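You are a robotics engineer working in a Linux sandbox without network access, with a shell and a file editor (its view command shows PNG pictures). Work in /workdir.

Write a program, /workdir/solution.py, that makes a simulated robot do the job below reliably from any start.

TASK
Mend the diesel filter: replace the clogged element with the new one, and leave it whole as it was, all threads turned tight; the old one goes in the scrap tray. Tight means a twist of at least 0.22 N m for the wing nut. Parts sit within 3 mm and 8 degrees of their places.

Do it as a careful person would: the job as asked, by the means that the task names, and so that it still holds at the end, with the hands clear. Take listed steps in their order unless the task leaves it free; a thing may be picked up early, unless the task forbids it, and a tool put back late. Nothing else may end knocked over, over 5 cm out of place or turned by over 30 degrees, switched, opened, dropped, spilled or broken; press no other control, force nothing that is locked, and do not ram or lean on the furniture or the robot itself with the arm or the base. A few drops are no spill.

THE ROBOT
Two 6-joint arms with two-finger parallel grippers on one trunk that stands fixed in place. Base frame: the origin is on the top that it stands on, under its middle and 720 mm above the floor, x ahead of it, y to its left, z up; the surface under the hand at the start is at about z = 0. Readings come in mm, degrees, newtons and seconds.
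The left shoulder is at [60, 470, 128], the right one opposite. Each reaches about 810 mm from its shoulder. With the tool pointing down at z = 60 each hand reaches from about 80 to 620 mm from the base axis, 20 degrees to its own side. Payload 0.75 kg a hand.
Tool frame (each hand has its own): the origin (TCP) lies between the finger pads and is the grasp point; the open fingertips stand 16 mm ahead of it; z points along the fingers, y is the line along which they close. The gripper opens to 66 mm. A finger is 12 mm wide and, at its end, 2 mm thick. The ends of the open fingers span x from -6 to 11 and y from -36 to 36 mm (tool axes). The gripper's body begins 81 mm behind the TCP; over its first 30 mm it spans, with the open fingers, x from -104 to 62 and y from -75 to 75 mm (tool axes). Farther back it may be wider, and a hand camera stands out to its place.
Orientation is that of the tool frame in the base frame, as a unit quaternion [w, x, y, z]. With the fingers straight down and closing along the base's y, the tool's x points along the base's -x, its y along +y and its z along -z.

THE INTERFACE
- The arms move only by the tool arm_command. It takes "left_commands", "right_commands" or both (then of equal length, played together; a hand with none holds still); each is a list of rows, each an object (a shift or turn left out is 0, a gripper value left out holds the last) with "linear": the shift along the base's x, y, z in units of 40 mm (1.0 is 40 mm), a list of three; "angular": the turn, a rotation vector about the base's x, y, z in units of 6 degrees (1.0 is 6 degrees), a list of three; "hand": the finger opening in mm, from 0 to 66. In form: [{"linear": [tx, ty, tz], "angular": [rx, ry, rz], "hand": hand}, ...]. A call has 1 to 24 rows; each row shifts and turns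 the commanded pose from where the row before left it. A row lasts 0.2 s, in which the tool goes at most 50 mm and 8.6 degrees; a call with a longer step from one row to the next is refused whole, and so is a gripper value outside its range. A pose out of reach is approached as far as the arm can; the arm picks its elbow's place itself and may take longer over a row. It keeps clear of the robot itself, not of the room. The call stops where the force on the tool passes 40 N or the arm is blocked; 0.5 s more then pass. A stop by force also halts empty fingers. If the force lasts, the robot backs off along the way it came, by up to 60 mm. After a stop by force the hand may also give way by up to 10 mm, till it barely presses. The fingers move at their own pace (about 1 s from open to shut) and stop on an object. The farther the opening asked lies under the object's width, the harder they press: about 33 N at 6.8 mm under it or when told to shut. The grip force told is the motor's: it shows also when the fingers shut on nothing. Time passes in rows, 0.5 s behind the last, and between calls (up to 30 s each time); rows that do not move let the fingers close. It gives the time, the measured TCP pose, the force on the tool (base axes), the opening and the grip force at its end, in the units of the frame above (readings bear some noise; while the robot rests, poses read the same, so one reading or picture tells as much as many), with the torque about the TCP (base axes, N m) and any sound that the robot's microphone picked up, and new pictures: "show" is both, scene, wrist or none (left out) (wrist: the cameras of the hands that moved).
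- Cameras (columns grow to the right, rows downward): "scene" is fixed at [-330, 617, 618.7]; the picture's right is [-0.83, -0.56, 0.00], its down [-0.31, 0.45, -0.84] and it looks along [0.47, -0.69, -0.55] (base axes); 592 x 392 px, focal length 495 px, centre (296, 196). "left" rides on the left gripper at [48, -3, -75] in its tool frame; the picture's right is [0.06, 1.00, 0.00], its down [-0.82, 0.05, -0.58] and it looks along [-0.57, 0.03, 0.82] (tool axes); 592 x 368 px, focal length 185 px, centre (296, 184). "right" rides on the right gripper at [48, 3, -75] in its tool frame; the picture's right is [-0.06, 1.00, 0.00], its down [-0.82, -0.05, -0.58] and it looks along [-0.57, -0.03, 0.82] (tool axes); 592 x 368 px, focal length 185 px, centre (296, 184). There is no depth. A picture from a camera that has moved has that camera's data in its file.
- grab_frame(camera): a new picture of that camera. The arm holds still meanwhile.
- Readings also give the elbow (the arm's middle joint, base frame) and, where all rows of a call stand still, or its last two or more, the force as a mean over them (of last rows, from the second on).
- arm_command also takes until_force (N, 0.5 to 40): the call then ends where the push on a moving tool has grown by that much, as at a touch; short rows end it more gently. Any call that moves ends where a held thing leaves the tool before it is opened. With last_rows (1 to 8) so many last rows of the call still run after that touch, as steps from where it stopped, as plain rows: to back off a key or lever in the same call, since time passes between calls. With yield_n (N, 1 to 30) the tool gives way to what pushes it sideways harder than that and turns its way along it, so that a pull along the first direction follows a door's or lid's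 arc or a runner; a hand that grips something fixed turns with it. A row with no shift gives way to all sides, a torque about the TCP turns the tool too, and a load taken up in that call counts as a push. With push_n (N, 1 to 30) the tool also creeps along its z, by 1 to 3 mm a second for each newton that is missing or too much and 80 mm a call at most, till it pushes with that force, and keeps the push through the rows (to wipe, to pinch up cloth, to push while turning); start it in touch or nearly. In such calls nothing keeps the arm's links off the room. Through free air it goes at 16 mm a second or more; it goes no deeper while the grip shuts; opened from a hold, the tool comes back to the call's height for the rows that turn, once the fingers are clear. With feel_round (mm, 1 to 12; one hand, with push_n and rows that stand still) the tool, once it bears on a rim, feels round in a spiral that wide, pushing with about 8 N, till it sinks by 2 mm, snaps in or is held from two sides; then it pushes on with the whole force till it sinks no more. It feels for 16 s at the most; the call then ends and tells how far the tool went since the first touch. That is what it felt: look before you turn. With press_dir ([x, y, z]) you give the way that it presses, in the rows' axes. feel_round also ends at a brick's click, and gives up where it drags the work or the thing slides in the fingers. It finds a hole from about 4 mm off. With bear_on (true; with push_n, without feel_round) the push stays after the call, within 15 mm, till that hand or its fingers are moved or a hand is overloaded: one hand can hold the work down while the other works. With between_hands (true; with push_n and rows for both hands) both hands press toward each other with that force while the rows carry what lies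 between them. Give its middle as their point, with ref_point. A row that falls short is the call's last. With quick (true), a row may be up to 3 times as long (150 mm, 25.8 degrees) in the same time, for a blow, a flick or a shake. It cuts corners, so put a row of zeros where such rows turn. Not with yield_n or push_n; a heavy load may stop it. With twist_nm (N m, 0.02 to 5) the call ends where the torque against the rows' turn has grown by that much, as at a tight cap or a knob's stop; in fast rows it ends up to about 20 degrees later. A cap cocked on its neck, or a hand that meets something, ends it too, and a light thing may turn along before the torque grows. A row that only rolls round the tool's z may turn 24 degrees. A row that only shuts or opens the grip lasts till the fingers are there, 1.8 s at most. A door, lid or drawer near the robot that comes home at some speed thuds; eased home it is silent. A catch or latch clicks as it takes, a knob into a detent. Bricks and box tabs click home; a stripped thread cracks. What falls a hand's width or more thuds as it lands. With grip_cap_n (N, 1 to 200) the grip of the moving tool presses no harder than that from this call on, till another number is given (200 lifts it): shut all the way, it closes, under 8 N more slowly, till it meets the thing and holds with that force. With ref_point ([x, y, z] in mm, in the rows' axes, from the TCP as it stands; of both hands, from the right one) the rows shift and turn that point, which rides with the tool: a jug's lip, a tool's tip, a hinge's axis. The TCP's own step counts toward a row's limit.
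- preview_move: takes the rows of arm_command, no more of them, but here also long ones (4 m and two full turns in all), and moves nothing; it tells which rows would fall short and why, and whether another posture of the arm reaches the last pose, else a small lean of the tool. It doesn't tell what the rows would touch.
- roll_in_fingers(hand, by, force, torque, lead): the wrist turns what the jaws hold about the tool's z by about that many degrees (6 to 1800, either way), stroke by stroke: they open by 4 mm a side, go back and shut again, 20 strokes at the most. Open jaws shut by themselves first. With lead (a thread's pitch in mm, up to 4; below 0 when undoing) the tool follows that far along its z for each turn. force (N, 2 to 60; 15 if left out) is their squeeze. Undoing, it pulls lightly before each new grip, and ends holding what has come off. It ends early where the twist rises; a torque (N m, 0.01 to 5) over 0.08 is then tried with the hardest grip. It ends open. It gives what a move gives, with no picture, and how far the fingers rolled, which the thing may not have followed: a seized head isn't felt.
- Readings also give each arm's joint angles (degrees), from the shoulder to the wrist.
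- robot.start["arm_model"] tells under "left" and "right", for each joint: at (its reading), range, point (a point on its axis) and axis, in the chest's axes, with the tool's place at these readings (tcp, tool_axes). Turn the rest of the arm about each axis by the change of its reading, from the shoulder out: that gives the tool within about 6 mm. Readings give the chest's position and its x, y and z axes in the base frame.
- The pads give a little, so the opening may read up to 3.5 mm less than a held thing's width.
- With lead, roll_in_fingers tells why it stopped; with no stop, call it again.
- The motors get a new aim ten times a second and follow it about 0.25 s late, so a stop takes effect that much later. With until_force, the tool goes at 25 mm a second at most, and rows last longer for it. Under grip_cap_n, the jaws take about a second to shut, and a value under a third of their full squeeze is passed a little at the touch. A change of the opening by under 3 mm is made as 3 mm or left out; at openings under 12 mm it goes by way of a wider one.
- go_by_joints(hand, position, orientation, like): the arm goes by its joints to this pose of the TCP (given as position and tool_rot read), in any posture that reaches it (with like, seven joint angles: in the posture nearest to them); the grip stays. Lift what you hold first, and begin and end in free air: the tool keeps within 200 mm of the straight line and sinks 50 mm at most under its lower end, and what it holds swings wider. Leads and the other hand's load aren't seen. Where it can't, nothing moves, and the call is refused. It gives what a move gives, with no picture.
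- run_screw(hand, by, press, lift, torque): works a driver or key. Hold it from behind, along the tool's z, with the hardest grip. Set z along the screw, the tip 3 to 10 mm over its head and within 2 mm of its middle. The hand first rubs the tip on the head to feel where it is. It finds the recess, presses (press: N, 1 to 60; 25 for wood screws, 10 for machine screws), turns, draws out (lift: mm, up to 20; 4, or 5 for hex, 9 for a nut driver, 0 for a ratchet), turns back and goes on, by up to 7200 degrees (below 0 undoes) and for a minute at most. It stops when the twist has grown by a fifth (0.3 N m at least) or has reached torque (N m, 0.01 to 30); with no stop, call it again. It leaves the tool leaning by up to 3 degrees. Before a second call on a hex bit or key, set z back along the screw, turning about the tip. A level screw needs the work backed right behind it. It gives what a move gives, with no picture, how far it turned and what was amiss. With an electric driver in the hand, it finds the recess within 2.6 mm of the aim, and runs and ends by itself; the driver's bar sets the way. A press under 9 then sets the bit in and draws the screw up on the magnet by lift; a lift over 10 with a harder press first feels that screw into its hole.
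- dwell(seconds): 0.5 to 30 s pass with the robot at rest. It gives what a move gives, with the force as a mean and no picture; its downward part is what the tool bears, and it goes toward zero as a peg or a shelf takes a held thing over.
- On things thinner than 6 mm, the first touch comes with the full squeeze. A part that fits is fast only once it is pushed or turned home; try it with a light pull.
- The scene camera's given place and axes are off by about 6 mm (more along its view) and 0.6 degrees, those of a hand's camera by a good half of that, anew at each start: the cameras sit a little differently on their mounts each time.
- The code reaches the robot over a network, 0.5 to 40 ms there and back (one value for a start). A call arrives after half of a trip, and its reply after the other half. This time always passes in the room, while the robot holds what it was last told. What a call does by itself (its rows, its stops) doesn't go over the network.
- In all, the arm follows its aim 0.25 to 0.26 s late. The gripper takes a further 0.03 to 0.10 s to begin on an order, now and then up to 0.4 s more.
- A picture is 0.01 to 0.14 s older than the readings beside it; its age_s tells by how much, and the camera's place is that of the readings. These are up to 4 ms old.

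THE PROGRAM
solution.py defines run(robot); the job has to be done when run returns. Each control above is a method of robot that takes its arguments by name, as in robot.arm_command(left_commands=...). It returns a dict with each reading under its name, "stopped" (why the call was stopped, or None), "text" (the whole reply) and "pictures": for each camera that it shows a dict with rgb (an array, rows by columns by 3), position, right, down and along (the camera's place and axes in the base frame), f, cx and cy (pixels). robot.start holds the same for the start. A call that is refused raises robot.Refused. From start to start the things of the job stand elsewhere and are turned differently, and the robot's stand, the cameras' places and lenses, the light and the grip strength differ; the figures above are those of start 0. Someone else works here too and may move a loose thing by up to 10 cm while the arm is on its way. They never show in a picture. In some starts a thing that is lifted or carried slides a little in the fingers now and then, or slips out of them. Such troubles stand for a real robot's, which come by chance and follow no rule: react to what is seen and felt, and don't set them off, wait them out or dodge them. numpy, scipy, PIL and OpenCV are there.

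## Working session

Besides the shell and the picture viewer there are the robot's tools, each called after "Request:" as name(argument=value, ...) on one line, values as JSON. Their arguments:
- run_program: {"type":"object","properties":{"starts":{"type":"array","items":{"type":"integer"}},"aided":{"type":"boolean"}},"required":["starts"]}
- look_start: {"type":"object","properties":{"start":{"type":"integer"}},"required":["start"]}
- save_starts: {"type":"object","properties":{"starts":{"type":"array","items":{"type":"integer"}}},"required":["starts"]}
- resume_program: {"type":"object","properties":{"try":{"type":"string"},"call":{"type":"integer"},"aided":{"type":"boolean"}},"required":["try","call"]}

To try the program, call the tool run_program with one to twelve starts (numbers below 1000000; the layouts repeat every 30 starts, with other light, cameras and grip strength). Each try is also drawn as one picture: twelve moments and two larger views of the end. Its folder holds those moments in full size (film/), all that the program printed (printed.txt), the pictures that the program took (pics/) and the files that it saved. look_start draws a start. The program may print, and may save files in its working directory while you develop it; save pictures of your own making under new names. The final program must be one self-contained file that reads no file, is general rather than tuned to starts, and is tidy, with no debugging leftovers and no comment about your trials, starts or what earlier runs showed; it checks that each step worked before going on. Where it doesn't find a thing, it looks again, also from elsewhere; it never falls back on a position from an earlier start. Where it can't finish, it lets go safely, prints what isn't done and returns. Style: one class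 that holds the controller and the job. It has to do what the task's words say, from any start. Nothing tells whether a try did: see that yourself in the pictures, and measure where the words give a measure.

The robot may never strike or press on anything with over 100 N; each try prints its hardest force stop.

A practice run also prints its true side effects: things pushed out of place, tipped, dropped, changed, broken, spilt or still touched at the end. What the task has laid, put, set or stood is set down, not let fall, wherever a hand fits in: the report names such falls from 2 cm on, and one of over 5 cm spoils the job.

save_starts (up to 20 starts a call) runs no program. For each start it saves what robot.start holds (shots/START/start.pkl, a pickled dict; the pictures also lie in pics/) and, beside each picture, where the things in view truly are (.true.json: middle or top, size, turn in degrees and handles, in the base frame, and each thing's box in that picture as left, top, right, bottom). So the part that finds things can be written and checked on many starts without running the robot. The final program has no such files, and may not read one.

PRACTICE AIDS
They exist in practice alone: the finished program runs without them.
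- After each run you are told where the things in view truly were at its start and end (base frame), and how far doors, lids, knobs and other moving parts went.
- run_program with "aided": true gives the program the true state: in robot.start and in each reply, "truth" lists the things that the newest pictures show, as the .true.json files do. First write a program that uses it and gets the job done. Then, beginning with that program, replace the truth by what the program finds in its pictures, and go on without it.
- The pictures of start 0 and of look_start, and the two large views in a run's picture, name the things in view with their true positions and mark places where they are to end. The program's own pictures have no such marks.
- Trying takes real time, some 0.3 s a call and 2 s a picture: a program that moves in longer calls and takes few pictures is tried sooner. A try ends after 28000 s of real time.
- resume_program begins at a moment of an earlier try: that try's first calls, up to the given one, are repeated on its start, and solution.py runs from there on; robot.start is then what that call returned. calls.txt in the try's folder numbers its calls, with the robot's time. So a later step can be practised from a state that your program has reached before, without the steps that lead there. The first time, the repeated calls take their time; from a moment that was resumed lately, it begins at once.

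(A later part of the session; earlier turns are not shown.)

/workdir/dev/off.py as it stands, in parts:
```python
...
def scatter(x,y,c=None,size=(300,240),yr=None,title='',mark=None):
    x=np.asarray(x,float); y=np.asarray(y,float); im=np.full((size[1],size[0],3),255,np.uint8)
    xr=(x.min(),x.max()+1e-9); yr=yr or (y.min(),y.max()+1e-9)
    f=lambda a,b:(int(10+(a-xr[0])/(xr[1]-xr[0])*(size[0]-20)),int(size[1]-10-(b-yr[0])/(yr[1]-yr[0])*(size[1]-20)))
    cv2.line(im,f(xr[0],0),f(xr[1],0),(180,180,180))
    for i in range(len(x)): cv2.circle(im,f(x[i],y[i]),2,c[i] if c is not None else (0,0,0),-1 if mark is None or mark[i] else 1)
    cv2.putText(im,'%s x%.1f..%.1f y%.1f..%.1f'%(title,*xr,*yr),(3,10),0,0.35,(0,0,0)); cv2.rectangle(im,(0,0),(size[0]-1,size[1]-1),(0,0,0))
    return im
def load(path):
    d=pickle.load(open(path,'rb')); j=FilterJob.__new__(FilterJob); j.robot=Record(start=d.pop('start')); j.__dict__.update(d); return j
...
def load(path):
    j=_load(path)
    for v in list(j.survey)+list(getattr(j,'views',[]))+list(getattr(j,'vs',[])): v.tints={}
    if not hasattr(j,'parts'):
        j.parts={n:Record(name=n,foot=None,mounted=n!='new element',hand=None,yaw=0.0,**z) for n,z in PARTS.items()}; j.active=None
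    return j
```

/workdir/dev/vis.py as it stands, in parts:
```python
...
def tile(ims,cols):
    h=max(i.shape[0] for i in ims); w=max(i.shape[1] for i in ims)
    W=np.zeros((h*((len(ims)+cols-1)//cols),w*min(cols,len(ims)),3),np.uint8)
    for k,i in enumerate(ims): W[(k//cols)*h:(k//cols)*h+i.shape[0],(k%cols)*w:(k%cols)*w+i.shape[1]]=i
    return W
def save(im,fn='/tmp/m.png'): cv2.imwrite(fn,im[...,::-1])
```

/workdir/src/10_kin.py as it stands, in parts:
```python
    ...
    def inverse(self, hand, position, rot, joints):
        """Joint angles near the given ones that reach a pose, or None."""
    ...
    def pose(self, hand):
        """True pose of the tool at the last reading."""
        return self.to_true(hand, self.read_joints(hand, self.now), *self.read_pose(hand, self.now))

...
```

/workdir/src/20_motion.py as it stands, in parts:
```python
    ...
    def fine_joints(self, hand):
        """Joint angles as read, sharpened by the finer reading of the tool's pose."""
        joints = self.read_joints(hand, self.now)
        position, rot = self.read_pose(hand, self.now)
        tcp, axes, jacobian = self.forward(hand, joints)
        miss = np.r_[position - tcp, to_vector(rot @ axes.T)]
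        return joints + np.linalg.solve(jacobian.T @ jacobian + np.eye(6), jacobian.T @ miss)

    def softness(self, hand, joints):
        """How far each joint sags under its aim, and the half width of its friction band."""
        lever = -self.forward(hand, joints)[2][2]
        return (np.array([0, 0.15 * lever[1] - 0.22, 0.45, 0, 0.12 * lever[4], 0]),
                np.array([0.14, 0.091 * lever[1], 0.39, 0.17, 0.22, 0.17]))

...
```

View /tmp/m.png

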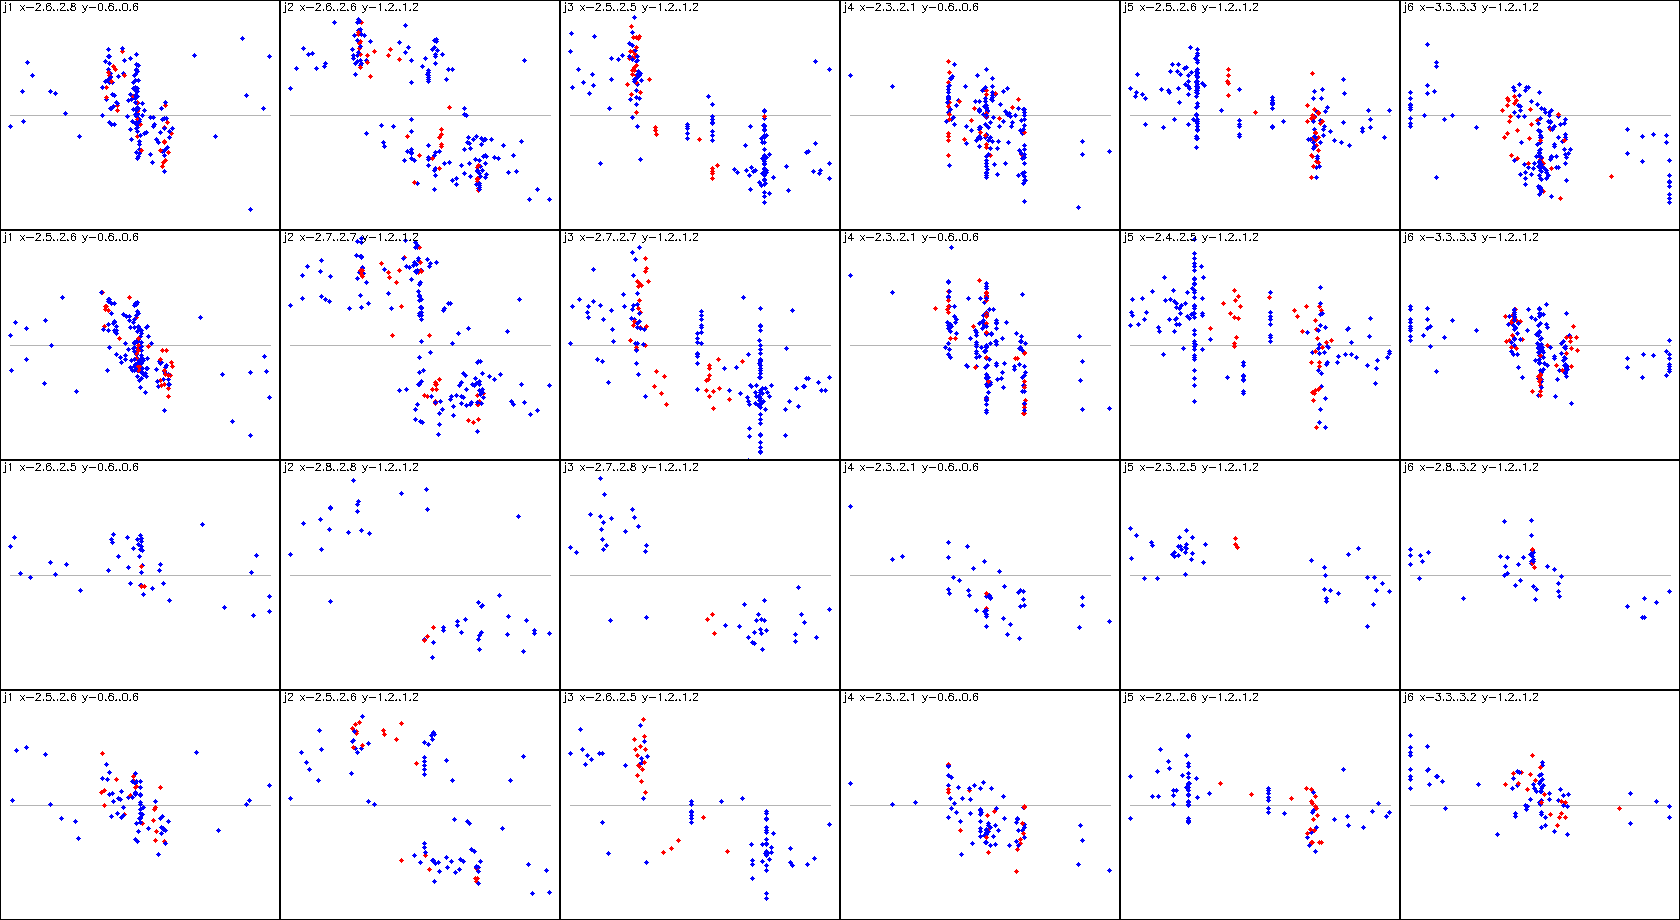

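```bash
cd /workdir && cat > /tmp/b.py <<'E'
exec(open('/workdir/dev/off.py').read())
ims=[]
for r,h in (('036_start3','left'),('036_start15','left'),('036_start29','left')):
    j=load('runs/%s/state.pkl'%r); T=[t for t in j.trace if 'time_s' in t]
    rows=[]; prev=None
    for t,nx in zip(T[4:],T[5:]):
        j.now=t; q=j.fine_joints(h); aim=nx['aims'][h]
        a=j.inverse(h,*aim,q)
        if a is None: continue
        if prev is not None and t['rows'] and abs(t[h+'_force'][2])<5 and np.abs(a-pa).max()>0.02:
            rows.append(np.r_[q-a-j.softness(h,q)[0],q-prev,a-pa,t['n'],t[h+'_gripper_force'],q])
        prev=q; pa=a
    R=np.array(rows)
    for k in (0,1,2,4):
        d=R[:,12+k]; ims.append(scatter(R[:,18],R[:,k],c=[(255,0,0) if n>0.3 else (0,0,255) if n<-0.3 else (170,170,170) for n in d],mark=R[:,19]<10,yr=(-1.2,1.2) if k in(1,2,4,5) else (-.6,.6),title='j%d'%(k+1),size=(440,260)))
save(tile(ims,4))
j=load('runs/036_start15/state.pkl'); h='left'; T=[t for t in j.trace if 'time_s' in t]
for t,nx in zip(T[4:],T[5:]):
    if 84<=t['n']<=104:
        j.now=t; q=j.fine_joints(h); aim=nx['aims'][h]; a=j.inverse(h,*aim,q); print(t['n'],t['rows'],j.pose(h)[0],'a',a[:5],'e',(q-a-j.softness(h,q)[0]),t[h+'_force'])
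E
python3 /tmp/b.py
```

```text
84 1 [242.97   6.3  155.82] a [67.86 28.47 60.97  3.88 89.98] e [ 0.06 -0.38 -0.2  -0.06  0.2   0.09] [-3.0, 5.9, -2.7]
86 1 [242.15   6.71 163.04] a [68.19 26.94 59.15  3.53 91.41] e [-0.17  0.85  0.73  0.2  -0.2  -0.03] [0.3, -1.7, -2.4]
87 2 [242.36   5.74 159.14] a [68.22 26.94 60.88  3.52 90.02] e [-0.16  0.69 -0.    0.17 -0.13 -0.31] [3.7, -8.9, 1.6]
88 1 [243.14   6.06 159.09] a [68.22 26.94 60.88  3.52 90.02] e [-0.24  0.68  0.04  0.14 -0.17 -0.26] [5.4, -8.9, 1.1]
89 13 [242.73   5.82 159.52] a [68.2  26.94 60.77  3.57 90.05] e [-0.11  0.65  0.11 -0.05 -0.26 -0.32] [3.9, -8.5, 0.2]
90 1 [242.77   5.83 159.73] a [68.2  26.94 60.77  3.57 90.05] e [-0.11  0.62  0.12 -0.05 -0.27 -0.32] [1.6, -3.7, -1.2]
91 13 [241.83   6.7  162.39] a [68.22 26.95 60.76  3.52 90.13] e [-0.1   0.52 -0.21  0.07  0.37  0.1 ] [1.6, -3.7, 0.3]
92 1 [241.88   6.71 162.5 ] a [68.22 26.95 60.76  3.52 90.13] e [-0.1   0.49 -0.19  0.07  0.35  0.1 ] [2.6, -4.1, 0.9]
94 1 [241.69   7.08 167.8 ] a [67.83 26.73 59.56  3.87 91.32] e [ 0.3   0.71 -0.01 -0.32  0.28  0.33] [-1.3, 1.2, -2.5]
95 5 [242.88   6.92 164.91] a [67.83 26.73 61.33  3.87 89.91] e [ 0.18  0.71 -1.23 -0.32  0.99  0.07] [2.6, -6.0, 1.2]
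96 1 [243.06   7.02 164.22] a [67.82 26.56 60.96  3.87 90.32] e [ 0.16  0.85 -0.68 -0.31  0.39  0.09] [3.6, -8.4, 2.1]
97 4 [243.14   6.85 159.22] a [67.87 26.57 61.89  3.87 89.37] e [ 0.11  0.85 -0.65 -0.31  0.33  0.4 ] [3.3, -9.3, 1.4]
98 1 [243.05   6.85 159.32] a [67.87 26.57 61.89  3.87 89.37] e [ 0.1   0.76 -0.53 -0.27  0.21  0.03] [2.8, -8.5, 2.2]
99 13 [242.65   6.35 159.49] a [67.86 26.57 61.78  3.92 89.41] e [ 0.12  0.47  0.04 -0.17 -0.51 -0.43] [3.0, -8.8, 0.8]
100 1 [242.66   6.76 159.6 ] a [67.86 26.57 61.78  3.92 89.41] e [ 0.09  0.51 -0.04 -0.12 -0.3  -0.13] [1.2, -5.3, -0.1]
101 13 [242.67   7.66 161.67] a [67.87 26.57 61.77  3.87 89.49] e [ 0.02  0.37 -0.22 -0.04  0.09  0.3 ] [3.0, -4.9, 1.0]
102 1 [242.66   7.66 161.77] a [67.87 26.57 61.77  3.87 89.49] e [-0.01  0.36 -0.21  0.02  0.09  0.05] [1.6, -3.6, 0.7]
104 1 [242.59   7.52 166.55] a [68.15 28.13 59.55  3.53 91.39] e [-0.25 -0.68  0.22  0.3   0.02  0.29] [-3.4, 7.6, -2.6]
```

View /tmp/m.png

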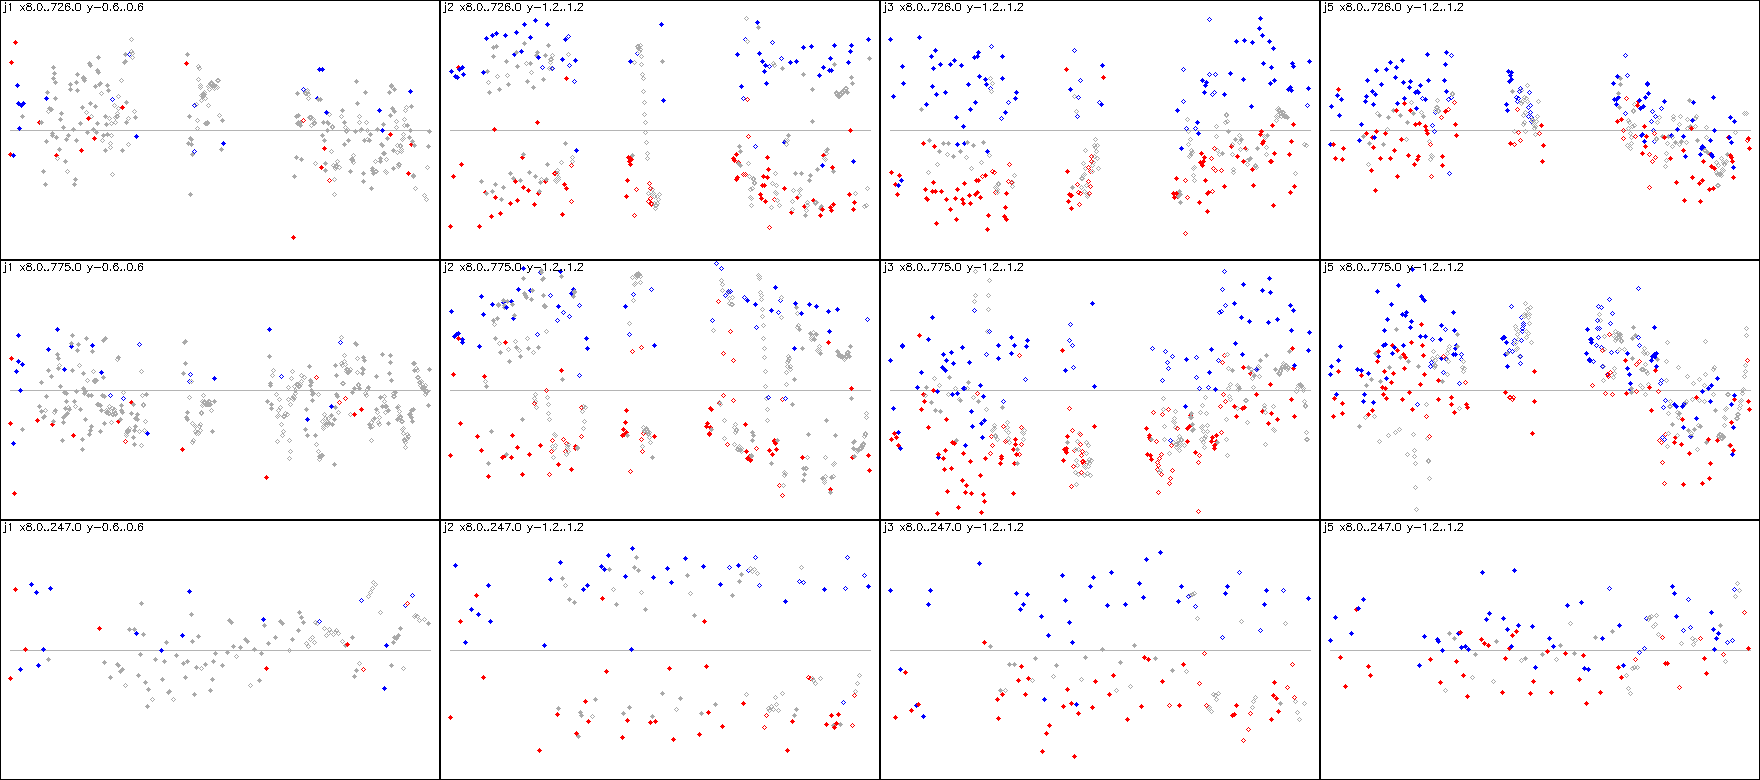

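```bash
cd /workdir && ls src dev runs | tail -80 && wc -l src/*.py && cat src/00_head.py src/05_init.py src/10_kin.py src/20_motion.py
```

```text
007_start6
008_start12
009_start0
010_start0
011_start0
012_start0
013_start0
014_start0
014_start10
014_start6
015_start0
015_start10
015_start6
016_start0
017_start0
017_start10
017_start6
018_start0
019_start0
020_start0
021_start0
022_start0
023_start0
024_start0
025_start0
026_start0
027_start0
028_start0
029_start0
030_start0
031_start0
031_start1
031_start2
031_start3
031_start4
031_start5
031_start6
031_start7
031_start8
031_start9
032_start10
032_start11
032_start12
032_start13
032_start14
032_start15
032_start16
032_start17
032_start18
032_start19
033_start20
033_start21
033_start22
033_start23
033_start24
033_start25
033_start26
033_start27
033_start28
033_start29
034_start0
035_start11
035_start15
035_start3
035_start6
036_start10
036_start15
036_start29
036_start3

src:
00_head.py
05_init.py
10_kin.py
20_motion.py
30_calib.py
40_fit.py
50_find.py
55_plan.py
60_job.py
   77 src/00_head.py
    8 src/05_init.py
   86 src/10_kin.py
  166 src/20_motion.py
  149 src/30_calib.py
  162 src/40_fit.py
  111 src/50_find.py
  104 src/55_plan.py
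  399 src/60_job.py
 1262 total
"""Mend the diesel filter: strip it, scrap the clogged element, fit the new one and close it again.

Lengths are in mm and angles in degrees. Poses are true ones in the base frame: the readings are
corrected by joint offsets and camera mounts that are measured from pictures of the table top.
"""
from types import SimpleNamespace as Record

import cv2
import numpy as np
from scipy.spatial.transform import Rotation

DOWN = np.diag([-1.0, 1.0, -1.0])
UP = np.array([0.0, 0.0, 1.0])
SIDE = {'left': 1.0, 'right': -1.0}

STUD_TOP = 143.0
PITCH = 1.25
TIGHT = 0.22                # N m that the task asks of the wing nut
TIGHTEN_TO = 0.32           # N m that the nut is given, so that it surely has that much
TRAVEL = 190.0              # height at which an empty hand clears the whole filter
WRIST_REACH = 574.0

# seat: height of the part's foot on the filter; gate: the same where its hole meets the stud's tip;
# grip: height of the TCP over its foot; width: what the shut jaws read on it.
PARTS = {
    'wing nut': dict(seat=137, gate=143, height=21, radius=23, grip=22.5, width=43.0, opening=58),
    'washer': dict(seat=134, gate=143, height=3, radius=12, grip=16.0, width=22.6, opening=40),
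    'cover': dict(seat=40, gate=62, height=94, radius=29, grip=70.0, width=56.6, opening=66),
    'spring': dict(seat=100, gate=143, height=19, radius=8, grip=21.0, width=15.8, opening=34),
    'old element': dict(seat=40, gate=143, height=60, radius=23, grip=51.0, width=42.5, opening=62),
    'new element': dict(seat=40, gate=143, height=60, radius=23, grip=51.0, width=42.0, opening=62),
}
TINTS = {'light': (1 / 3, 1 / 3, 1 / 3), 'green': (-0.6, 1, -0.4), 'copper': (1, -1, 0), 'wood': (0.3, 0.7, -1)}
SPIRAL = [0.9 * np.sqrt(k) * np.array([np.cos(2.4 * k), np.sin(2.4 * k)]) for k in range(22)]


def turn(axis, degrees):
    return Rotation.from_euler(axis, degrees, degrees=True).as_matrix()


def pointing_down(yaw, lean=0.0):
    """Tool axes for a yaw, with the wrist leant toward the camera's side about the closing line."""
    return turn('z', yaw) @ turn('y', -lean) @ DOWN


def from_vector(degrees):
    return Rotation.from_rotvec(np.radians(degrees)).as_matrix()


def to_vector(matrix):
    return np.degrees(Rotation.from_matrix(matrix).as_rotvec())


def nearest_rotation(matrix):
    u, _, v = np.linalg.svd(np.asarray(matrix, float))
    return u @ v


def wrap(degrees, period=360.0):
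    return (degrees + period / 2) % period - period / 2


def skew(v):
    out = np.zeros(v.shape[:-1] + (3, 3))
    out[..., 2, 1], out[..., 0, 2], out[..., 1, 0] = v[..., 0], v[..., 1], v[..., 2]
    return out - np.swapaxes(out, -1, -2)


class Trouble(Exception):
    """A step could not be done."""


class Mishap(Trouble):
    """A step went wrong in a way that another try may mend."""


class FilterJob:
    def __init__(self, robot):
        self.robot, self.now = robot, robot.start
        self.arms = {hand: self.arm_model(hand) for hand in SIDE}
        self.parts = {name: Record(name=name, foot=None, mounted=name != 'new element', hand=None, yaw=0.0, **sizes)
                      for name, sizes in PARTS.items()}
        self.survey, self.matches, self.white = [], [], {}
        self.stud = self.tray = self.ground = self.active = None

    # ------------------------------------------------------------------ kinematics

    def arm_model(self, hand):
        """Joint axes of an arm, with its still unknown joint offsets and camera mount error."""
        model = self.robot.start['arm_model'][hand]
        chest = np.array(self.robot.start['chest position'], float)
        used = [j for j, axis in enumerate(model['axis']) if np.any(axis)]
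        axes = np.array(model['axis'], float)[used]
        return Record(used=used, axes=axes / np.linalg.norm(axes, axis=1, keepdims=True),
                      points=np.array(model['point'], float)[used] + chest,
                      at=np.array(model['at'], float)[used], limits=np.array(model['range'], float)[used],
                      tcp=np.array(model['tcp'], float) + chest,
                      rot=nearest_rotation(np.array(model['tool_axes']).T),
                      errors=np.zeros(12), aim=None, goal=None, planned=None, load=None)

    def forward(self, hand, joints):
        """Tool position, tool axes and Jacobian (mm and degrees per degree) at these joint angles."""
        arm = self.arms[hand]
        rot, shift, points, axes = np.eye(3), np.zeros(3), [], []
        steps = from_vector(arm.axes * (joints - arm.at)[:, None])
        for axis, point, step in zip(arm.axes, arm.points, steps):
            points.append(rot @ point + shift)
            axes.append(rot @ axis)
            shift = shift + rot @ (point - step @ point)
            rot = rot @ step
        tcp, axes = rot @ arm.tcp + shift, np.array(axes)
        return tcp, rot @ arm.rot, np.vstack([np.radians(np.cross(axes, tcp - np.array(points))).T, axes.T])

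    def inverse(self, hand, position, rot, joints):
        """Joint angles near the given ones that reach a pose, or None."""
        joints = np.array(joints, float)
        for _ in range(60):
            tcp, axes, jacobian = self.forward(hand, joints)
            miss = np.r_[position - tcp, to_vector(rot @ axes.T)]
            if np.abs(miss).max() < 1e-3:
                return joints
            step = np.linalg.solve(jacobian.T @ jacobian + 1e-4 * np.eye(6), jacobian.T @ miss)
            joints += step / max(1.0, np.abs(step).max() / 12)
            joints[2] = max(joints[2], self.arms[hand].limits[2, 0])
        return None

    def read_pose(self, hand, reply):
        w, x, y, z = reply[hand + '_tool_rot']
        return np.array(reply[hand + '_position'], float), Rotation.from_quat([x, y, z, w]).as_matrix()

    def read_joints(self, hand, reply):
        return np.array(reply[hand + '_joint angles'], float)[self.arms[hand].used]

    def to_true(self, hand, joints, position, rot):
        """Where a frame that rides on the tool truly is, given where it is read."""
        read, read_rot, _ = self.forward(hand, joints)
        true, true_rot, _ = self.forward(hand, joints + self.arms[hand].errors[:6])
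        change = true_rot @ read_rot.T
        return true + change @ (position - read), change @ rot

    def pose(self, hand):
        """True pose of the tool at the last reading."""
        return self.to_true(hand, self.read_joints(hand, self.now), *self.read_pose(hand, self.now))

    def heading(self, hand, position):
        """Direction from the shoulder to a place; at this yaw the wrist is in the middle of its roll."""
        x, y = position[:2] - self.arms[hand].points[1, :2]
        return np.degrees(np.arctan2(y, x))

    def yaw_and_swing(self, hand, position, rot):
        """Tool axes as a yaw within the wrist's roll and a swing away from the vertical."""
        _, _, z, w = Rotation.from_matrix(rot @ DOWN).as_quat()
        heading = self.heading(hand, position)
        yaw = heading + wrap(2 * np.degrees(np.arctan2(z, w)) - heading)
        return yaw, to_vector(turn('z', -yaw) @ rot @ DOWN)

    def yaw(self, hand):
        return self.yaw_and_swing(hand, *self.pose(hand))[0]

    def stretch(self, hand, position, rot):
        """Distance from the shoulder to the wrist with the tool at a pose."""
        return np.linalg.norm(position - 200 * rot[:, 2] - self.arms[hand].points[1])

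    def lean_for(self, hand, position):
        """The least lean toward the shoulder with which the tool reaches a place at ease."""
        heading = self.heading(hand, position)
        for lean in range(0, 30, 2):
            if self.stretch(hand, position, pointing_down(heading, lean)) <= WRIST_REACH:
                return float(lean)
        return 30.0

    # ------------------------------------------------------------------ motion

    def fine_joints(self, hand):
        """Joint angles as read, sharpened by the finer reading of the tool's pose."""
        joints = self.read_joints(hand, self.now)
        position, rot = self.read_pose(hand, self.now)
        tcp, axes, jacobian = self.forward(hand, joints)
        miss = np.r_[position - tcp, to_vector(rot @ axes.T)]
        return joints + np.linalg.solve(jacobian.T @ jacobian + np.eye(6), jacobian.T @ miss)

    def softness(self, hand, joints):
        """How far each joint sags under its aim, and the half width of its friction band."""
        lever = -self.forward(hand, joints)[2][2]
        return (np.array([0, 0.15 * lever[1] - 0.22, 0.45, 0, 0.12 * lever[4], 0]),
                np.array([0.14, 0.091 * lever[1], 0.39, 0.17, 0.22, 0.17]))

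    def guess_aim(self, hand):
        joints = self.fine_joints(hand)
        self.arms[hand].aim = self.forward(hand, joints - self.softness(hand, joints)[0])[:2]

    def take_aim(self, hand):
        """Give the arm an exactly known aim near where it stands."""
        position, rot = self.read_pose(hand, self.now)
        quaternion = np.round(Rotation.from_matrix(rot).as_quat(), 3)
        for shift in ([0, 0, 10], [0, SIDE[hand] * 20, 5], [-20, 0, 0]):
            target = np.round(position + shift, 1)
            try:
                self.now = self.robot.go_by_joints(hand=hand, position=list(target), orientation=list(np.roll(quaternion, 1)),
                                                   like=self.now[hand + '_joint angles'])
            except self.robot.Refused:
                continue
            self.arms[hand].aim = target, Rotation.from_quat(quaternion).as_matrix()
            return

    def command(self, hand, aims, opening=None, **options):
        """Lead the arm's aim through the given poses; ends at the first stop and tells it."""
        arm = self.arms[hand]
        for first in range(0, len(aims), 24):
            (position, rot), rows = arm.aim, []
            for after, after_rot in aims[first:first + 24]:
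                shift = np.round(after - position, 1)
                rows.append({'linear': list(shift / 40), 'angular': list(to_vector(after_rot @ rot.T) / 6)})
                position, rot = position + shift, after_rot
            if opening is not None and first == 0:
                rows[0]['hand'] = float(opening)
            self.now = self.robot.arm_command(**{hand + '_commands': rows}, **options)
            arm.aim = self.read_pose(hand, self.now) if self.now['stopped'] else (position, rot)
            if self.now['stopped']:
                break
        return self.now['stopped']

    def wait(self, hand, **options):
        return self.command(hand, [self.arms[hand].aim], **options)

    def width(self, hand):
        return self.now[hand + '_gripper_width']

    def set_fingers(self, hand, opening):
        """Open the fingers, or shut them with 0, and wait until they stand."""
        self.wait(hand, opening=opening)
        for _ in range(4):
            if (abs(self.width(hand) - opening) < 3) if opening else (self.now[hand + '_gripper_force'] > 15):
                return
            self.wait(hand)

    def follow(self, hand, poses, onward=False, **options):
        """Take the tool through true poses, leading each joint by its sag and its friction.

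        Onward, it goes on from where the last path should have ended, without minding the readings.
        """
        arm = self.arms[hand]
        if onward:
            joints, lead = arm.planned
        else:
            joints = self.fine_joints(hand)
            sag, band = self.softness(hand, joints)
            aimed = self.inverse(hand, *arm.aim, joints)
            lead = np.zeros(6) if aimed is None else np.clip(aimed + sag - joints, -1.3 * band, 1.3 * band)
        aims = []
        for position, rot in poses:
            true = self.inverse(hand, position, rot, joints + arm.errors[:6])
            if true is None:
                raise Trouble('the %s hand cannot reach %s' % (hand, np.round(position)))
            step = true - arm.errors[:6] - joints
            joints = joints + step
            sag, band = self.softness(hand, joints)
            lead = lead + np.clip(np.abs(step) / 0.06, 0, 1) * (np.sign(step) * band - lead)
            aims.append(self.forward(hand, joints - sag + lead)[:2])
        arm.goal, arm.planned = poses[-1], (joints, lead)
        stopped = self.command(hand, aims, **options)
        if stopped:
            self.wait(hand)
        self.check_load(hand)
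        if stopped:
            raise Mishap('the %s arm was stopped: %s' % (hand, stopped))

    def check_load(self, hand):
        arm = self.arms[hand]
        if arm.load is not None and self.width(hand) < arm.load.width - 6:
            part, arm.load = arm.load, None
            part.foot = np.r_[self.pose(hand)[0][:2], 0]
            raise Mishap('the %s has left the fingers' % part.name)

    def line(self, hand, start, end, step=25.0):
        """Poses along the straight way between two poses, within the wrist's roll."""
        (yaw, swing), (end_yaw, end_swing) = self.yaw_and_swing(hand, *start), self.yaw_and_swing(hand, *end)
        angle = abs(end_yaw - yaw) + np.linalg.norm(end_swing - swing)
        count = int(np.ceil(max(np.linalg.norm(end[0] - start[0]) / step, angle / 7, 1e-6)))
        return [(start[0] + share * (end[0] - start[0]),
                 turn('z', yaw + share * (end_yaw - yaw)) @ from_vector(swing + share * (end_swing - swing)) @ DOWN)
                for share in np.arange(1, count + 1) / count]

    def move(self, hand, position, rot=None, step=25.0, **options):
        start = self.pose(hand)
        end = np.asarray(position, float), start[1] if rot is None else rot
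        self.follow(hand, self.line(hand, start, end, step), **options)

    def glide(self, hand, shift, step=3.0):
        """Shift the tool onward from its last goal."""
        position, rot = self.arms[hand].goal
        self.follow(hand, self.line(hand, (position, rot), (position + shift, rot), step), onward=True)

    def poise(self, hand, position, rot, drop=8.0, within=0.4):
        """Come down onto a pose from just above it, and again with a bias until it is met closely."""
        bias = np.zeros(3)
        for attempt in range(5):
            self.move(hand, position + bias + drop * UP, rot, step=4.0 if attempt else 15.0)
            self.move(hand, position + bias, rot, step=drop / 3)
            miss = self.pose(hand)[0] - position
            if np.linalg.norm(miss[:2]) < within * (1 + attempt / 4) and abs(miss[2]) < 2.5:
                break
            bias -= 0.7 * miss

    def sink(self, hand, z, stride=1.0):
        """Lower the tool onward to height z, or until it rests on something; tells whether it rests."""
        shortfalls = [0.0]
        while self.pose(hand)[0][2] > z + 0.4:
            height = self.pose(hand)[0][2]
            depth = min(stride, max(height - z, 0.7))
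            self.glide(hand, -depth * UP, step=max(1.0, stride / 5))
            shortfalls.append(depth - height + self.pose(hand)[0][2])
            shortfall = np.cumsum(shortfalls[:-6:-1]).max() - 0.08 * stride
            if shortfall > 3.5 or shortfall > 1.0 and self.now[hand + '_force'][2] > 7:
                return True
        return False

    def rise(self, hand, z, step=10.0):
        """Straight up, over the last goal, to height z; gently at first."""
        position, rot = self.pose(hand)[0], self.arms[hand].goal[1]
        heights = np.r_[position[2] + np.array([1.5, 4, 8]), np.arange(position[2] + 8 + step, z, step)]
        if z > position[2] + 1:
            self.follow(hand, [(np.r_[position[:2], height], rot) for height in np.r_[heights[heights < z], z]])

    def roll(self, hand, angle, climb=0.0, **options):
        """Turn only the wrist's last joint; above 0 it is counterclockwise seen from above."""
        position, rot = self.arms[hand].aim
        count = int(np.ceil(abs(angle) / 15))
        return self.command(hand, [(position + share * climb * UP, rot @ turn('z', -share * angle))
                                   for share in np.arange(1, count + 1) / count], **options)

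    def look(self, hand):
        """A fresh view from a hand's camera, once the arm has come to rest."""
        self.wait(hand)
        picture = self.robot.grab_frame(camera=hand)
        return self.make_view(hand, {**self.now, **picture})
```

```bash
cd /workdir && cat src/30_calib.py src/40_fit.py
```

```text
    # ------------------------------------------------------------------ pictures and calibration

    def make_view(self, hand, reply):
        picture = reply['pictures'][hand]
        view = Record(hand=hand, rgb=np.asarray(picture['rgb'], np.uint8), f=float(picture['f']),
                      centre=np.array([picture['cx'], picture['cy']], float) - 0.5,
                      read_position=np.array(picture['position'], float),
                      read_rot=nearest_rotation(np.array([picture[k] for k in ('right', 'down', 'along')]).T),
                      joints=self.read_joints(hand, reply), read_tool=self.read_pose(hand, reply),
                      width=float(reply[hand + '_gripper_width']), features=None, tints={})
        self.place_view(view)
        return view

    def place_view(self, view):
        """Give a view its true camera and tool poses by the present calibration."""
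        errors = self.arms[view.hand].errors
        position, rot = self.to_true(view.hand, view.joints, view.read_position, view.read_rot)
        view.position, view.rot = position + rot @ errors[6:9], rot @ from_vector(errors[9:])
        view.tcp, view.tool_rot = self.to_true(view.hand, view.joints, *view.read_tool)

    @staticmethod
    def project(view, points):
        local = (np.asarray(points, float) - view.position) @ view.rot
        return view.f * local[..., :2] / np.maximum(local[..., 2:], 1e-3) + view.centre

    @staticmethod
    def rays(view, pixels):
        flat = (np.asarray(pixels, float) - view.centre) / view.f
        return np.concatenate([flat, np.ones(flat.shape[:-1] + (1,))], -1) @ view.rot.T

    def on_level(self, view, pixels, z):
        rays = self.rays(view, pixels)
        return view.position + rays * ((z - view.position[2]) / rays[..., 2:])

    @staticmethod
    def plan_to_picture(view, corner, scale, z):
        """Homography from a plan (columns along x, rows along y, at height z) to the picture."""
        lens = np.array([[view.f, 0, view.centre[0]], [0, view.f, view.centre[1]], [0, 0, 1]])
        origin = np.array([corner[0], corner[1], z]) - view.position
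        return lens @ view.rot.T @ np.column_stack([[scale, 0, 0], [0, scale, 0], origin])

    def plan(self, view, image, corner, scale, size, z):
        """An image of the view redrawn as seen from straight above, at height z."""
        return cv2.warpPerspective(image, self.plan_to_picture(view, corner, scale, z), tuple(size),
                                   flags=cv2.INTER_LINEAR | cv2.WARP_INVERSE_MAP)

    def clear_of_fingers(self, view):
        """Mask of the picture that the hand's own fingers do not cover."""
        height, width = view.rgb.shape[:2]
        mask = np.full((height, width), 255, np.uint8)
        mask[:2], mask[:, :2], mask[:, -2:] = 0, 0, 0
        for side in (-1, 1):
            finger = np.array([(11, 0, 18), (-6, 0, 18), (-22, 0, -50), (-10, 90, -62), (20, 90, -50), (22, 28, -35)], float)
            finger[:, 1] = side * (finger[:, 1] + view.width / 2 - 1)
            cv2.fillPoly(mask, [np.int32(self.project(view, view.tcp + finger @ view.tool_rot.T))], 0)
        mask[height - 50:] = 0
        return mask

    def table_features(self, view):
        """Marks of the table's pattern: their pixels and their descriptors, taken from a plan view."""
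        scale, size = 1.25, (520, 520)
        corner = self.on_level(view, view.centre - [0, 80], 0)[:2] - scale * np.array(size) / 2
        grey = cv2.cvtColor(view.rgb, cv2.COLOR_RGB2GRAY)
        to_picture = self.plan_to_picture(view, corner, scale, 0)
        flat = cv2.warpPerspective(grey, to_picture, size, flags=cv2.INTER_CUBIC | cv2.WARP_INVERSE_MAP)
        mask = cv2.erode(self.plan(view, self.clear_of_fingers(view), corner, scale, size, 0), np.ones((7, 7)))
        marks, descriptors = cv2.SIFT_create(1500, contrastThreshold=0.008).detectAndCompute(flat, mask)
        if len(marks) < 20:
            return None
        spots = np.array([mark.pt for mark in marks])
        return Record(xy=spots * scale + corner, pixels=cv2.perspectiveTransform(spots[None], to_picture)[0],
                      descriptors=descriptors)

    def match_views(self, a, b):
        """Pixel pairs of table marks that both views show."""
        first, second = a.features, b.features
        found = cv2.BFMatcher().knnMatch(first.descriptors, second.descriptors, k=2)
        pairs = np.array([(m.queryIdx, m.trainIdx) for m, other in found if m.distance < 0.75 * other.distance])
        if len(pairs) >= 15:
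            pairs = pairs[np.linalg.norm(first.xy[pairs[:, 0]] - second.xy[pairs[:, 1]], axis=1) < 110]
        if len(pairs) < 15:
            return None
        _, good = cv2.findHomography(first.xy[pairs[:, 0]], second.xy[pairs[:, 1]], cv2.RANSAC, 1.5)
        pairs = pairs[good[:, 0] > 0]
        return (a, b, first.pixels[pairs[:, 0]], second.pixels[pairs[:, 1]]) if len(pairs) >= 15 else None

    def add_to_survey(self, view):
        view.features = self.table_features(view)
        if view.features is not None:
            self.matches += [m for m in (self.match_views(other, view) for other in self.survey) if m]
            self.survey.append(view)

    def view_jacobian(self, view):
        """How the camera's position and axes (mm, radians) follow its arm's twelve errors."""
        tcp, _, jacobian = self.forward(view.hand, view.joints + self.arms[view.hand].errors[:6])
        out = np.zeros((6, 12))
        out[3:, :6] = np.radians(jacobian[3:])
        out[:3, :6] = jacobian[:3] + np.cross(out[3:, :6].T, view.position - tcp).T
        out[:3, 6:9], out[3:, 9:] = view.rot, np.radians(view.rot)
        return out

    def transfer(self, a, b, pixels_a, pixels_b):
        """Miss in view b of table points seen in view a, and its Jacobian by both camera poses."""
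        ground = self.on_level(a, pixels_a, 0)
        from_a, from_b = ground - a.position, ground - b.position
        local = from_b @ b.rot
        lens = np.zeros((len(local), 2, 3))
        lens[:, 0, 0] = lens[:, 1, 1] = b.f / local[:, 2]
        lens[:, :, 2] = -b.f * local[:, :2] / local[:, 2:] ** 2
        lens = lens @ b.rot.T
        slide = lens @ (np.eye(3) - (from_a / from_a[:, 2:])[:, :, None] * UP)
        jacobian = np.concatenate([slide, -slide @ skew(from_a), -lens, lens @ skew(from_b)], 2)
        return self.project(b, ground) - pixels_b, jacobian

    def calibrate(self):
        """Fit both arms' joint offsets and camera mounts so that all views agree on a flat table."""
        hands = list(self.arms)
        index = {id(view): i for i, view in enumerate(self.survey)}
        count = len(self.survey)
        spread = np.r_[np.tile([0.7, 0.7, 0.7, 3, 3, 3, 3, 3, 4, 0.4, 0.4, 0.4], 2),
                       np.tile([0.15] * 3 + [0.0004] * 3, count)]
        state = np.r_[self.arms[hands[0]].errors, self.arms[hands[1]].errors, np.zeros(6 * count)]
        for round_ in range(24):
            chain = np.zeros((6 * count, len(state)))
            chain[:, 24:] = np.eye(6 * count)
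            for i, view in enumerate(self.survey):
                self.place_view(view)
                own = state[24 + 6 * i:30 + 6 * i]
                view.position, view.rot = view.position + own[:3], from_vector(np.degrees(own[3:])) @ view.rot
                first = 12 * hands.index(view.hand)
                chain[6 * i:6 * i + 6, first:first + 12] = self.view_jacobian(view)
            normal, slope, misses = np.zeros((6 * count, 6 * count)), np.zeros(6 * count), []
            for a, b, pixels_a, pixels_b in self.matches:
                miss, jacobian = self.transfer(a, b, pixels_a, pixels_b)
                size = np.linalg.norm(miss, axis=1)
                weight = 1 / (1 + (size / max(0.4, 30 * 0.7 ** round_)) ** 2) / 0.5
                rows = (jacobian * weight[:, None, None]).reshape(-1, 12)
                slots = np.r_[6 * index[id(a)] + np.arange(6), 6 * index[id(b)] + np.arange(6)]
                normal[np.ix_(slots, slots)] += rows.T @ rows
                slope[slots] += rows.T @ (miss * weight[:, None]).ravel()
                misses.append(size)
            state -= np.linalg.solve(chain.T @ normal @ chain + np.diag(spread ** -2),
                                     chain.T @ slope + state * spread ** -2)
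            for i, hand in enumerate(hands):
                self.arms[hand].errors = state[12 * i:12 * i + 12].copy()
        for view in self.survey:
            self.place_view(view)
        return float(np.median(np.concatenate(misses)))

    # ------------------------------------------------------------------ fitting outlines

    def ring(self, view, centre, radius, axis=UP, span=(0, 180), count=36):
        """Points of a circle and points just outside them; span counts from the side facing the camera."""
        near = view.position - centre
        near = near - axis * (near @ axis)
        near = near / np.linalg.norm(near)
        angles = np.radians(np.linspace(span[0], span[1], count + 1)[1::2])
        angles = np.r_[angles, -angles][:, None]
        outward = np.cos(angles) * near + np.sin(angles) * np.cross(axis, near)
        return centre + radius * outward, np.cross(axis, outward), outward

    def flanks(self, view, centre, radius, low, high, axis=UP, count=12):
        """Points of the two side outlines of a cylinder, from low to high along its axis."""
        near = view.position - centre
        near = near - axis * (near @ axis)
        angle = np.arccos(min(0.99, radius / np.linalg.norm(near))) * np.repeat([1, -1], count)[:, None]
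        near = near / np.linalg.norm(near)
        outward = np.cos(angle) * near + np.sin(angle) * np.cross(axis, near)
        points = centre + radius * outward + np.tile(np.linspace(low, high, count), 2)[:, None] * axis
        return points, np.tile(axis, (2 * count, 1)), outward

    @staticmethod
    def sample(image, pixels):
        pixels = np.asarray(pixels, np.float32)
        return cv2.remap(image, pixels[..., 0], pixels[..., 1], cv2.INTER_LINEAR, borderMode=cv2.BORDER_REPLICATE)

    def find_edges(self, view, image, contour, reach, mask):
        """For each contour point the nearest strong edge across it: pixel, normal and strength.

        A one-channel image has to fall from inside to outside; in a colour image any change counts.
        """
        points, along, outward = contour
        pixels = self.project(view, points)
        normals = (self.project(view, points + 0.1 * along) - pixels)[:, ::-1] * [1, -1]
        normals /= np.linalg.norm(normals, axis=1, keepdims=True) + 1e-12
        normals *= np.sign(np.sum(normals * (self.project(view, points + 0.1 * outward) - pixels), 1))[:, None]
        offsets = np.arange(-reach - 1, reach + 1.01, 0.25)
        lines = pixels[:, None] + offsets[:, None] * normals[:, None]
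        sideways = normals[:, None, ::-1] * [0.7, -0.7]
        values = sum(self.sample(image, lines + k * sideways) for k in (-1, 0, 1)) / 3
        fall = values[:, :-6] - values[:, 6:]
        fall = np.maximum(fall, 0) if fall.ndim == 2 else np.linalg.norm(fall, axis=2)
        offsets = offsets[3:-3]
        best = np.clip(np.argmax(fall * np.exp(-0.5 * (offsets / reach) ** 2), 1), 1, len(offsets) - 2)
        rows = np.arange(len(best))
        for _ in range(3):
            best = np.clip(best + np.sign(fall[rows, best + 1] - fall[rows, best - 1]).astype(int)
                           * (np.maximum(fall[rows, best + 1], fall[rows, best - 1]) > fall[rows, best]),
                           1, len(offsets) - 2)
        before, peak, after = fall[rows, best - 1], fall[rows, best], fall[rows, best + 1]
        shift = offsets[best] + 0.25 * np.clip(0.5 * (after - before) / (2 * peak - before - after + 1e-9), -1, 1)
        height, width = image.shape[:2]
        usable = (pixels > 2).all(1) & (pixels < [width - 3, height - 3]).all(1) & (peak >= np.maximum(before, after))
        usable &= self.sample(mask, pixels[None])[0] > 200
        return pixels + shift[:, None] * normals, normals, peak * usable

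    def fit_outline(self, views, outline, guess, spread, reaches=(4, 3, 2)):
        """Fit the numbers of a model to edges in the views.

        outline(view, numbers) lists (image, contour) pairs. Gives the numbers and the share of the
        visible contour that lies on an edge.
        """
        guess, spread = np.array(guess, float), np.array(spread, float)
        numbers, share = guess.copy(), 0.0
        for reach in reaches:
            edges = [self.find_edges(view, image, contour, reach, self.clear_of_fingers(view))
                     for view in views for image, contour in outline(view, numbers)]
            targets, normals, strength = (np.concatenate(part) for part in zip(*edges))
            if np.count_nonzero(strength) < 8:
                return guess, 0.0
            weight = np.minimum(1, strength / np.percentile(strength[strength > 0], 60))

            def misses(trial):
                pixels = [self.project(view, contour[0]) for view in views for _, contour in outline(view, trial)]
                return np.sum((np.concatenate(pixels) - targets) * normals, 1)

            slopes = np.column_stack([(misses(numbers + 0.01 * step) - misses(numbers)) / 0.01
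                                      for step in np.diag(spread)])
            miss, step = misses(numbers), np.zeros(len(guess))
            for scale in np.geomspace(reach, max(0.5, reach / 5), 8):
                trust = (weight / (1 + ((miss + slopes @ step) / scale) ** 2) / 0.5) ** 2
                step = -np.linalg.solve(slopes.T * trust @ slopes + np.eye(len(guess)),
                                        slopes.T * trust @ miss + (numbers - guess) / spread)
            numbers = numbers + step * spread
            seen = strength > 0
            share = float(np.mean(np.abs(miss + slopes @ step)[seen] < 1))
        return numbers, share

    def stack(self, views, image_of, corner, scale, size, z):
        """Mean of the views' images, each redrawn from above at height z, and how many show each spot."""
        total, count = 0, 0
        for view in views:
            seen = self.plan(view, self.clear_of_fingers(view), corner, scale, size, z) > 250
            flat = self.plan(view, image_of(view), corner, scale, size, z)
            total = total + flat * (seen if flat.ndim == 2 else seen[..., None])
            count = count + seen
        return total / np.maximum(count if np.ndim(total) == 2 else count[..., None], 1), count

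    def edge_field(self, views, corner, scale, size, z):
        """The direction of the edges that the views agree on at height z, as doubled angles in a plan."""
        total, count = 0, 0
        for view in views:
            seen = cv2.erode(self.plan(view, self.clear_of_fingers(view), corner, scale, size, z), np.ones((3, 3))) > 250
            flat = cv2.GaussianBlur(self.plan(view, np.sqrt(self.colour(view)), corner, scale, size, z), (0, 0), 0.7)
            slope = cv2.Sobel(flat, -1, 1, 0) + 1j * cv2.Sobel(flat, -1, 0, 1)
            total = total + seen * (slope ** 2).sum(2) / ((np.abs(slope) ** 2).sum(2) + 0.07 * scale ** 2)
            count = count + seen
        return total / (np.maximum(count, 1) + 0.5 * (len(views) > 3))

    @staticmethod
    def match_shape(field, points, normals):
        """For each spot of an edge field, how well the edges around it follow a shape (in cells, radians)."""
        half = int(np.abs(points).max()) + 2
        kernel = np.zeros((2 * half + 1, 2 * half + 1), np.complex64)
        columns, rows = np.round(points).astype(int).T + half
        np.add.at(kernel, (rows, columns), np.exp(2j * normals) / len(points))
        return sum(cv2.filter2D(take(field).astype(np.float32), -1, take(kernel).copy()) for take in (np.real, np.imag))

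    def match_circle(self, field, radius):
        angles = np.linspace(0, 2 * np.pi, 180, endpoint=False)
        return self.match_shape(field, radius * np.column_stack([np.cos(angles), np.sin(angles)]), angles)

    @staticmethod
    def disc_mean(image, radius):
        half = int(np.ceil(radius))
        disc = np.float32(np.hypot(*np.mgrid[-half:half + 1, -half:half + 1]) <= radius)
        return cv2.filter2D(np.float32(image), -1, disc / disc.sum())

    @staticmethod
    def peak(score, corner, scale):
        return corner + scale * np.array(np.unravel_index(score.argmax(), score.shape)[::-1]), float(score.max())

    # ------------------------------------------------------------------ colours

    def colour(self, view):
        """The view's picture with the camera's colour cast taken out and the table at about 1."""
        if 'colour' not in view.tints:
            view.tints['colour'] = view.rgb.astype(np.float32) / self.white[view.hand].astype(np.float32)
        return view.tints['colour']

    def tint(self, view, name):
        """How much of a tint each pixel has; it is linear in the colours, so its edges lie true."""
        if name not in view.tints:
            view.tints[name] = self.colour(view) @ np.float32(TINTS[name])
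        return view.tints[name]

    def purity(self, view, name):
        """From 0 to 1, how surely each pixel has a tint, whatever its brightness."""
        if name == 'brass':
            red, green, blue = np.moveaxis(self.colour(view) + 0.06, 2, 0)
            return np.clip(2.35 - 3 * blue / np.minimum(red, green), 0, 1) * np.clip(3.7 - 2.2 * red / green, 0, 1)
        return np.clip(self.tint(view, name) / (self.tint(view, 'light') + 0.12) * 3.5 - 0.25, 0, 1)

    def set_white(self, hand):
        """The table's colour in a hand's pictures."""
        pixels = np.concatenate([self.sample(view.rgb, view.features.pixels[None])[0]
                                 for view in self.survey if view.hand == hand]).astype(float)
        level = np.median(pixels.mean(1))
        bright = pixels[(pixels.mean(1) > 0.7 * level) & (pixels.max(1) < 250)]
        self.white[hand] = level * np.median(bright / bright.mean(1, keepdims=True), 0)
```

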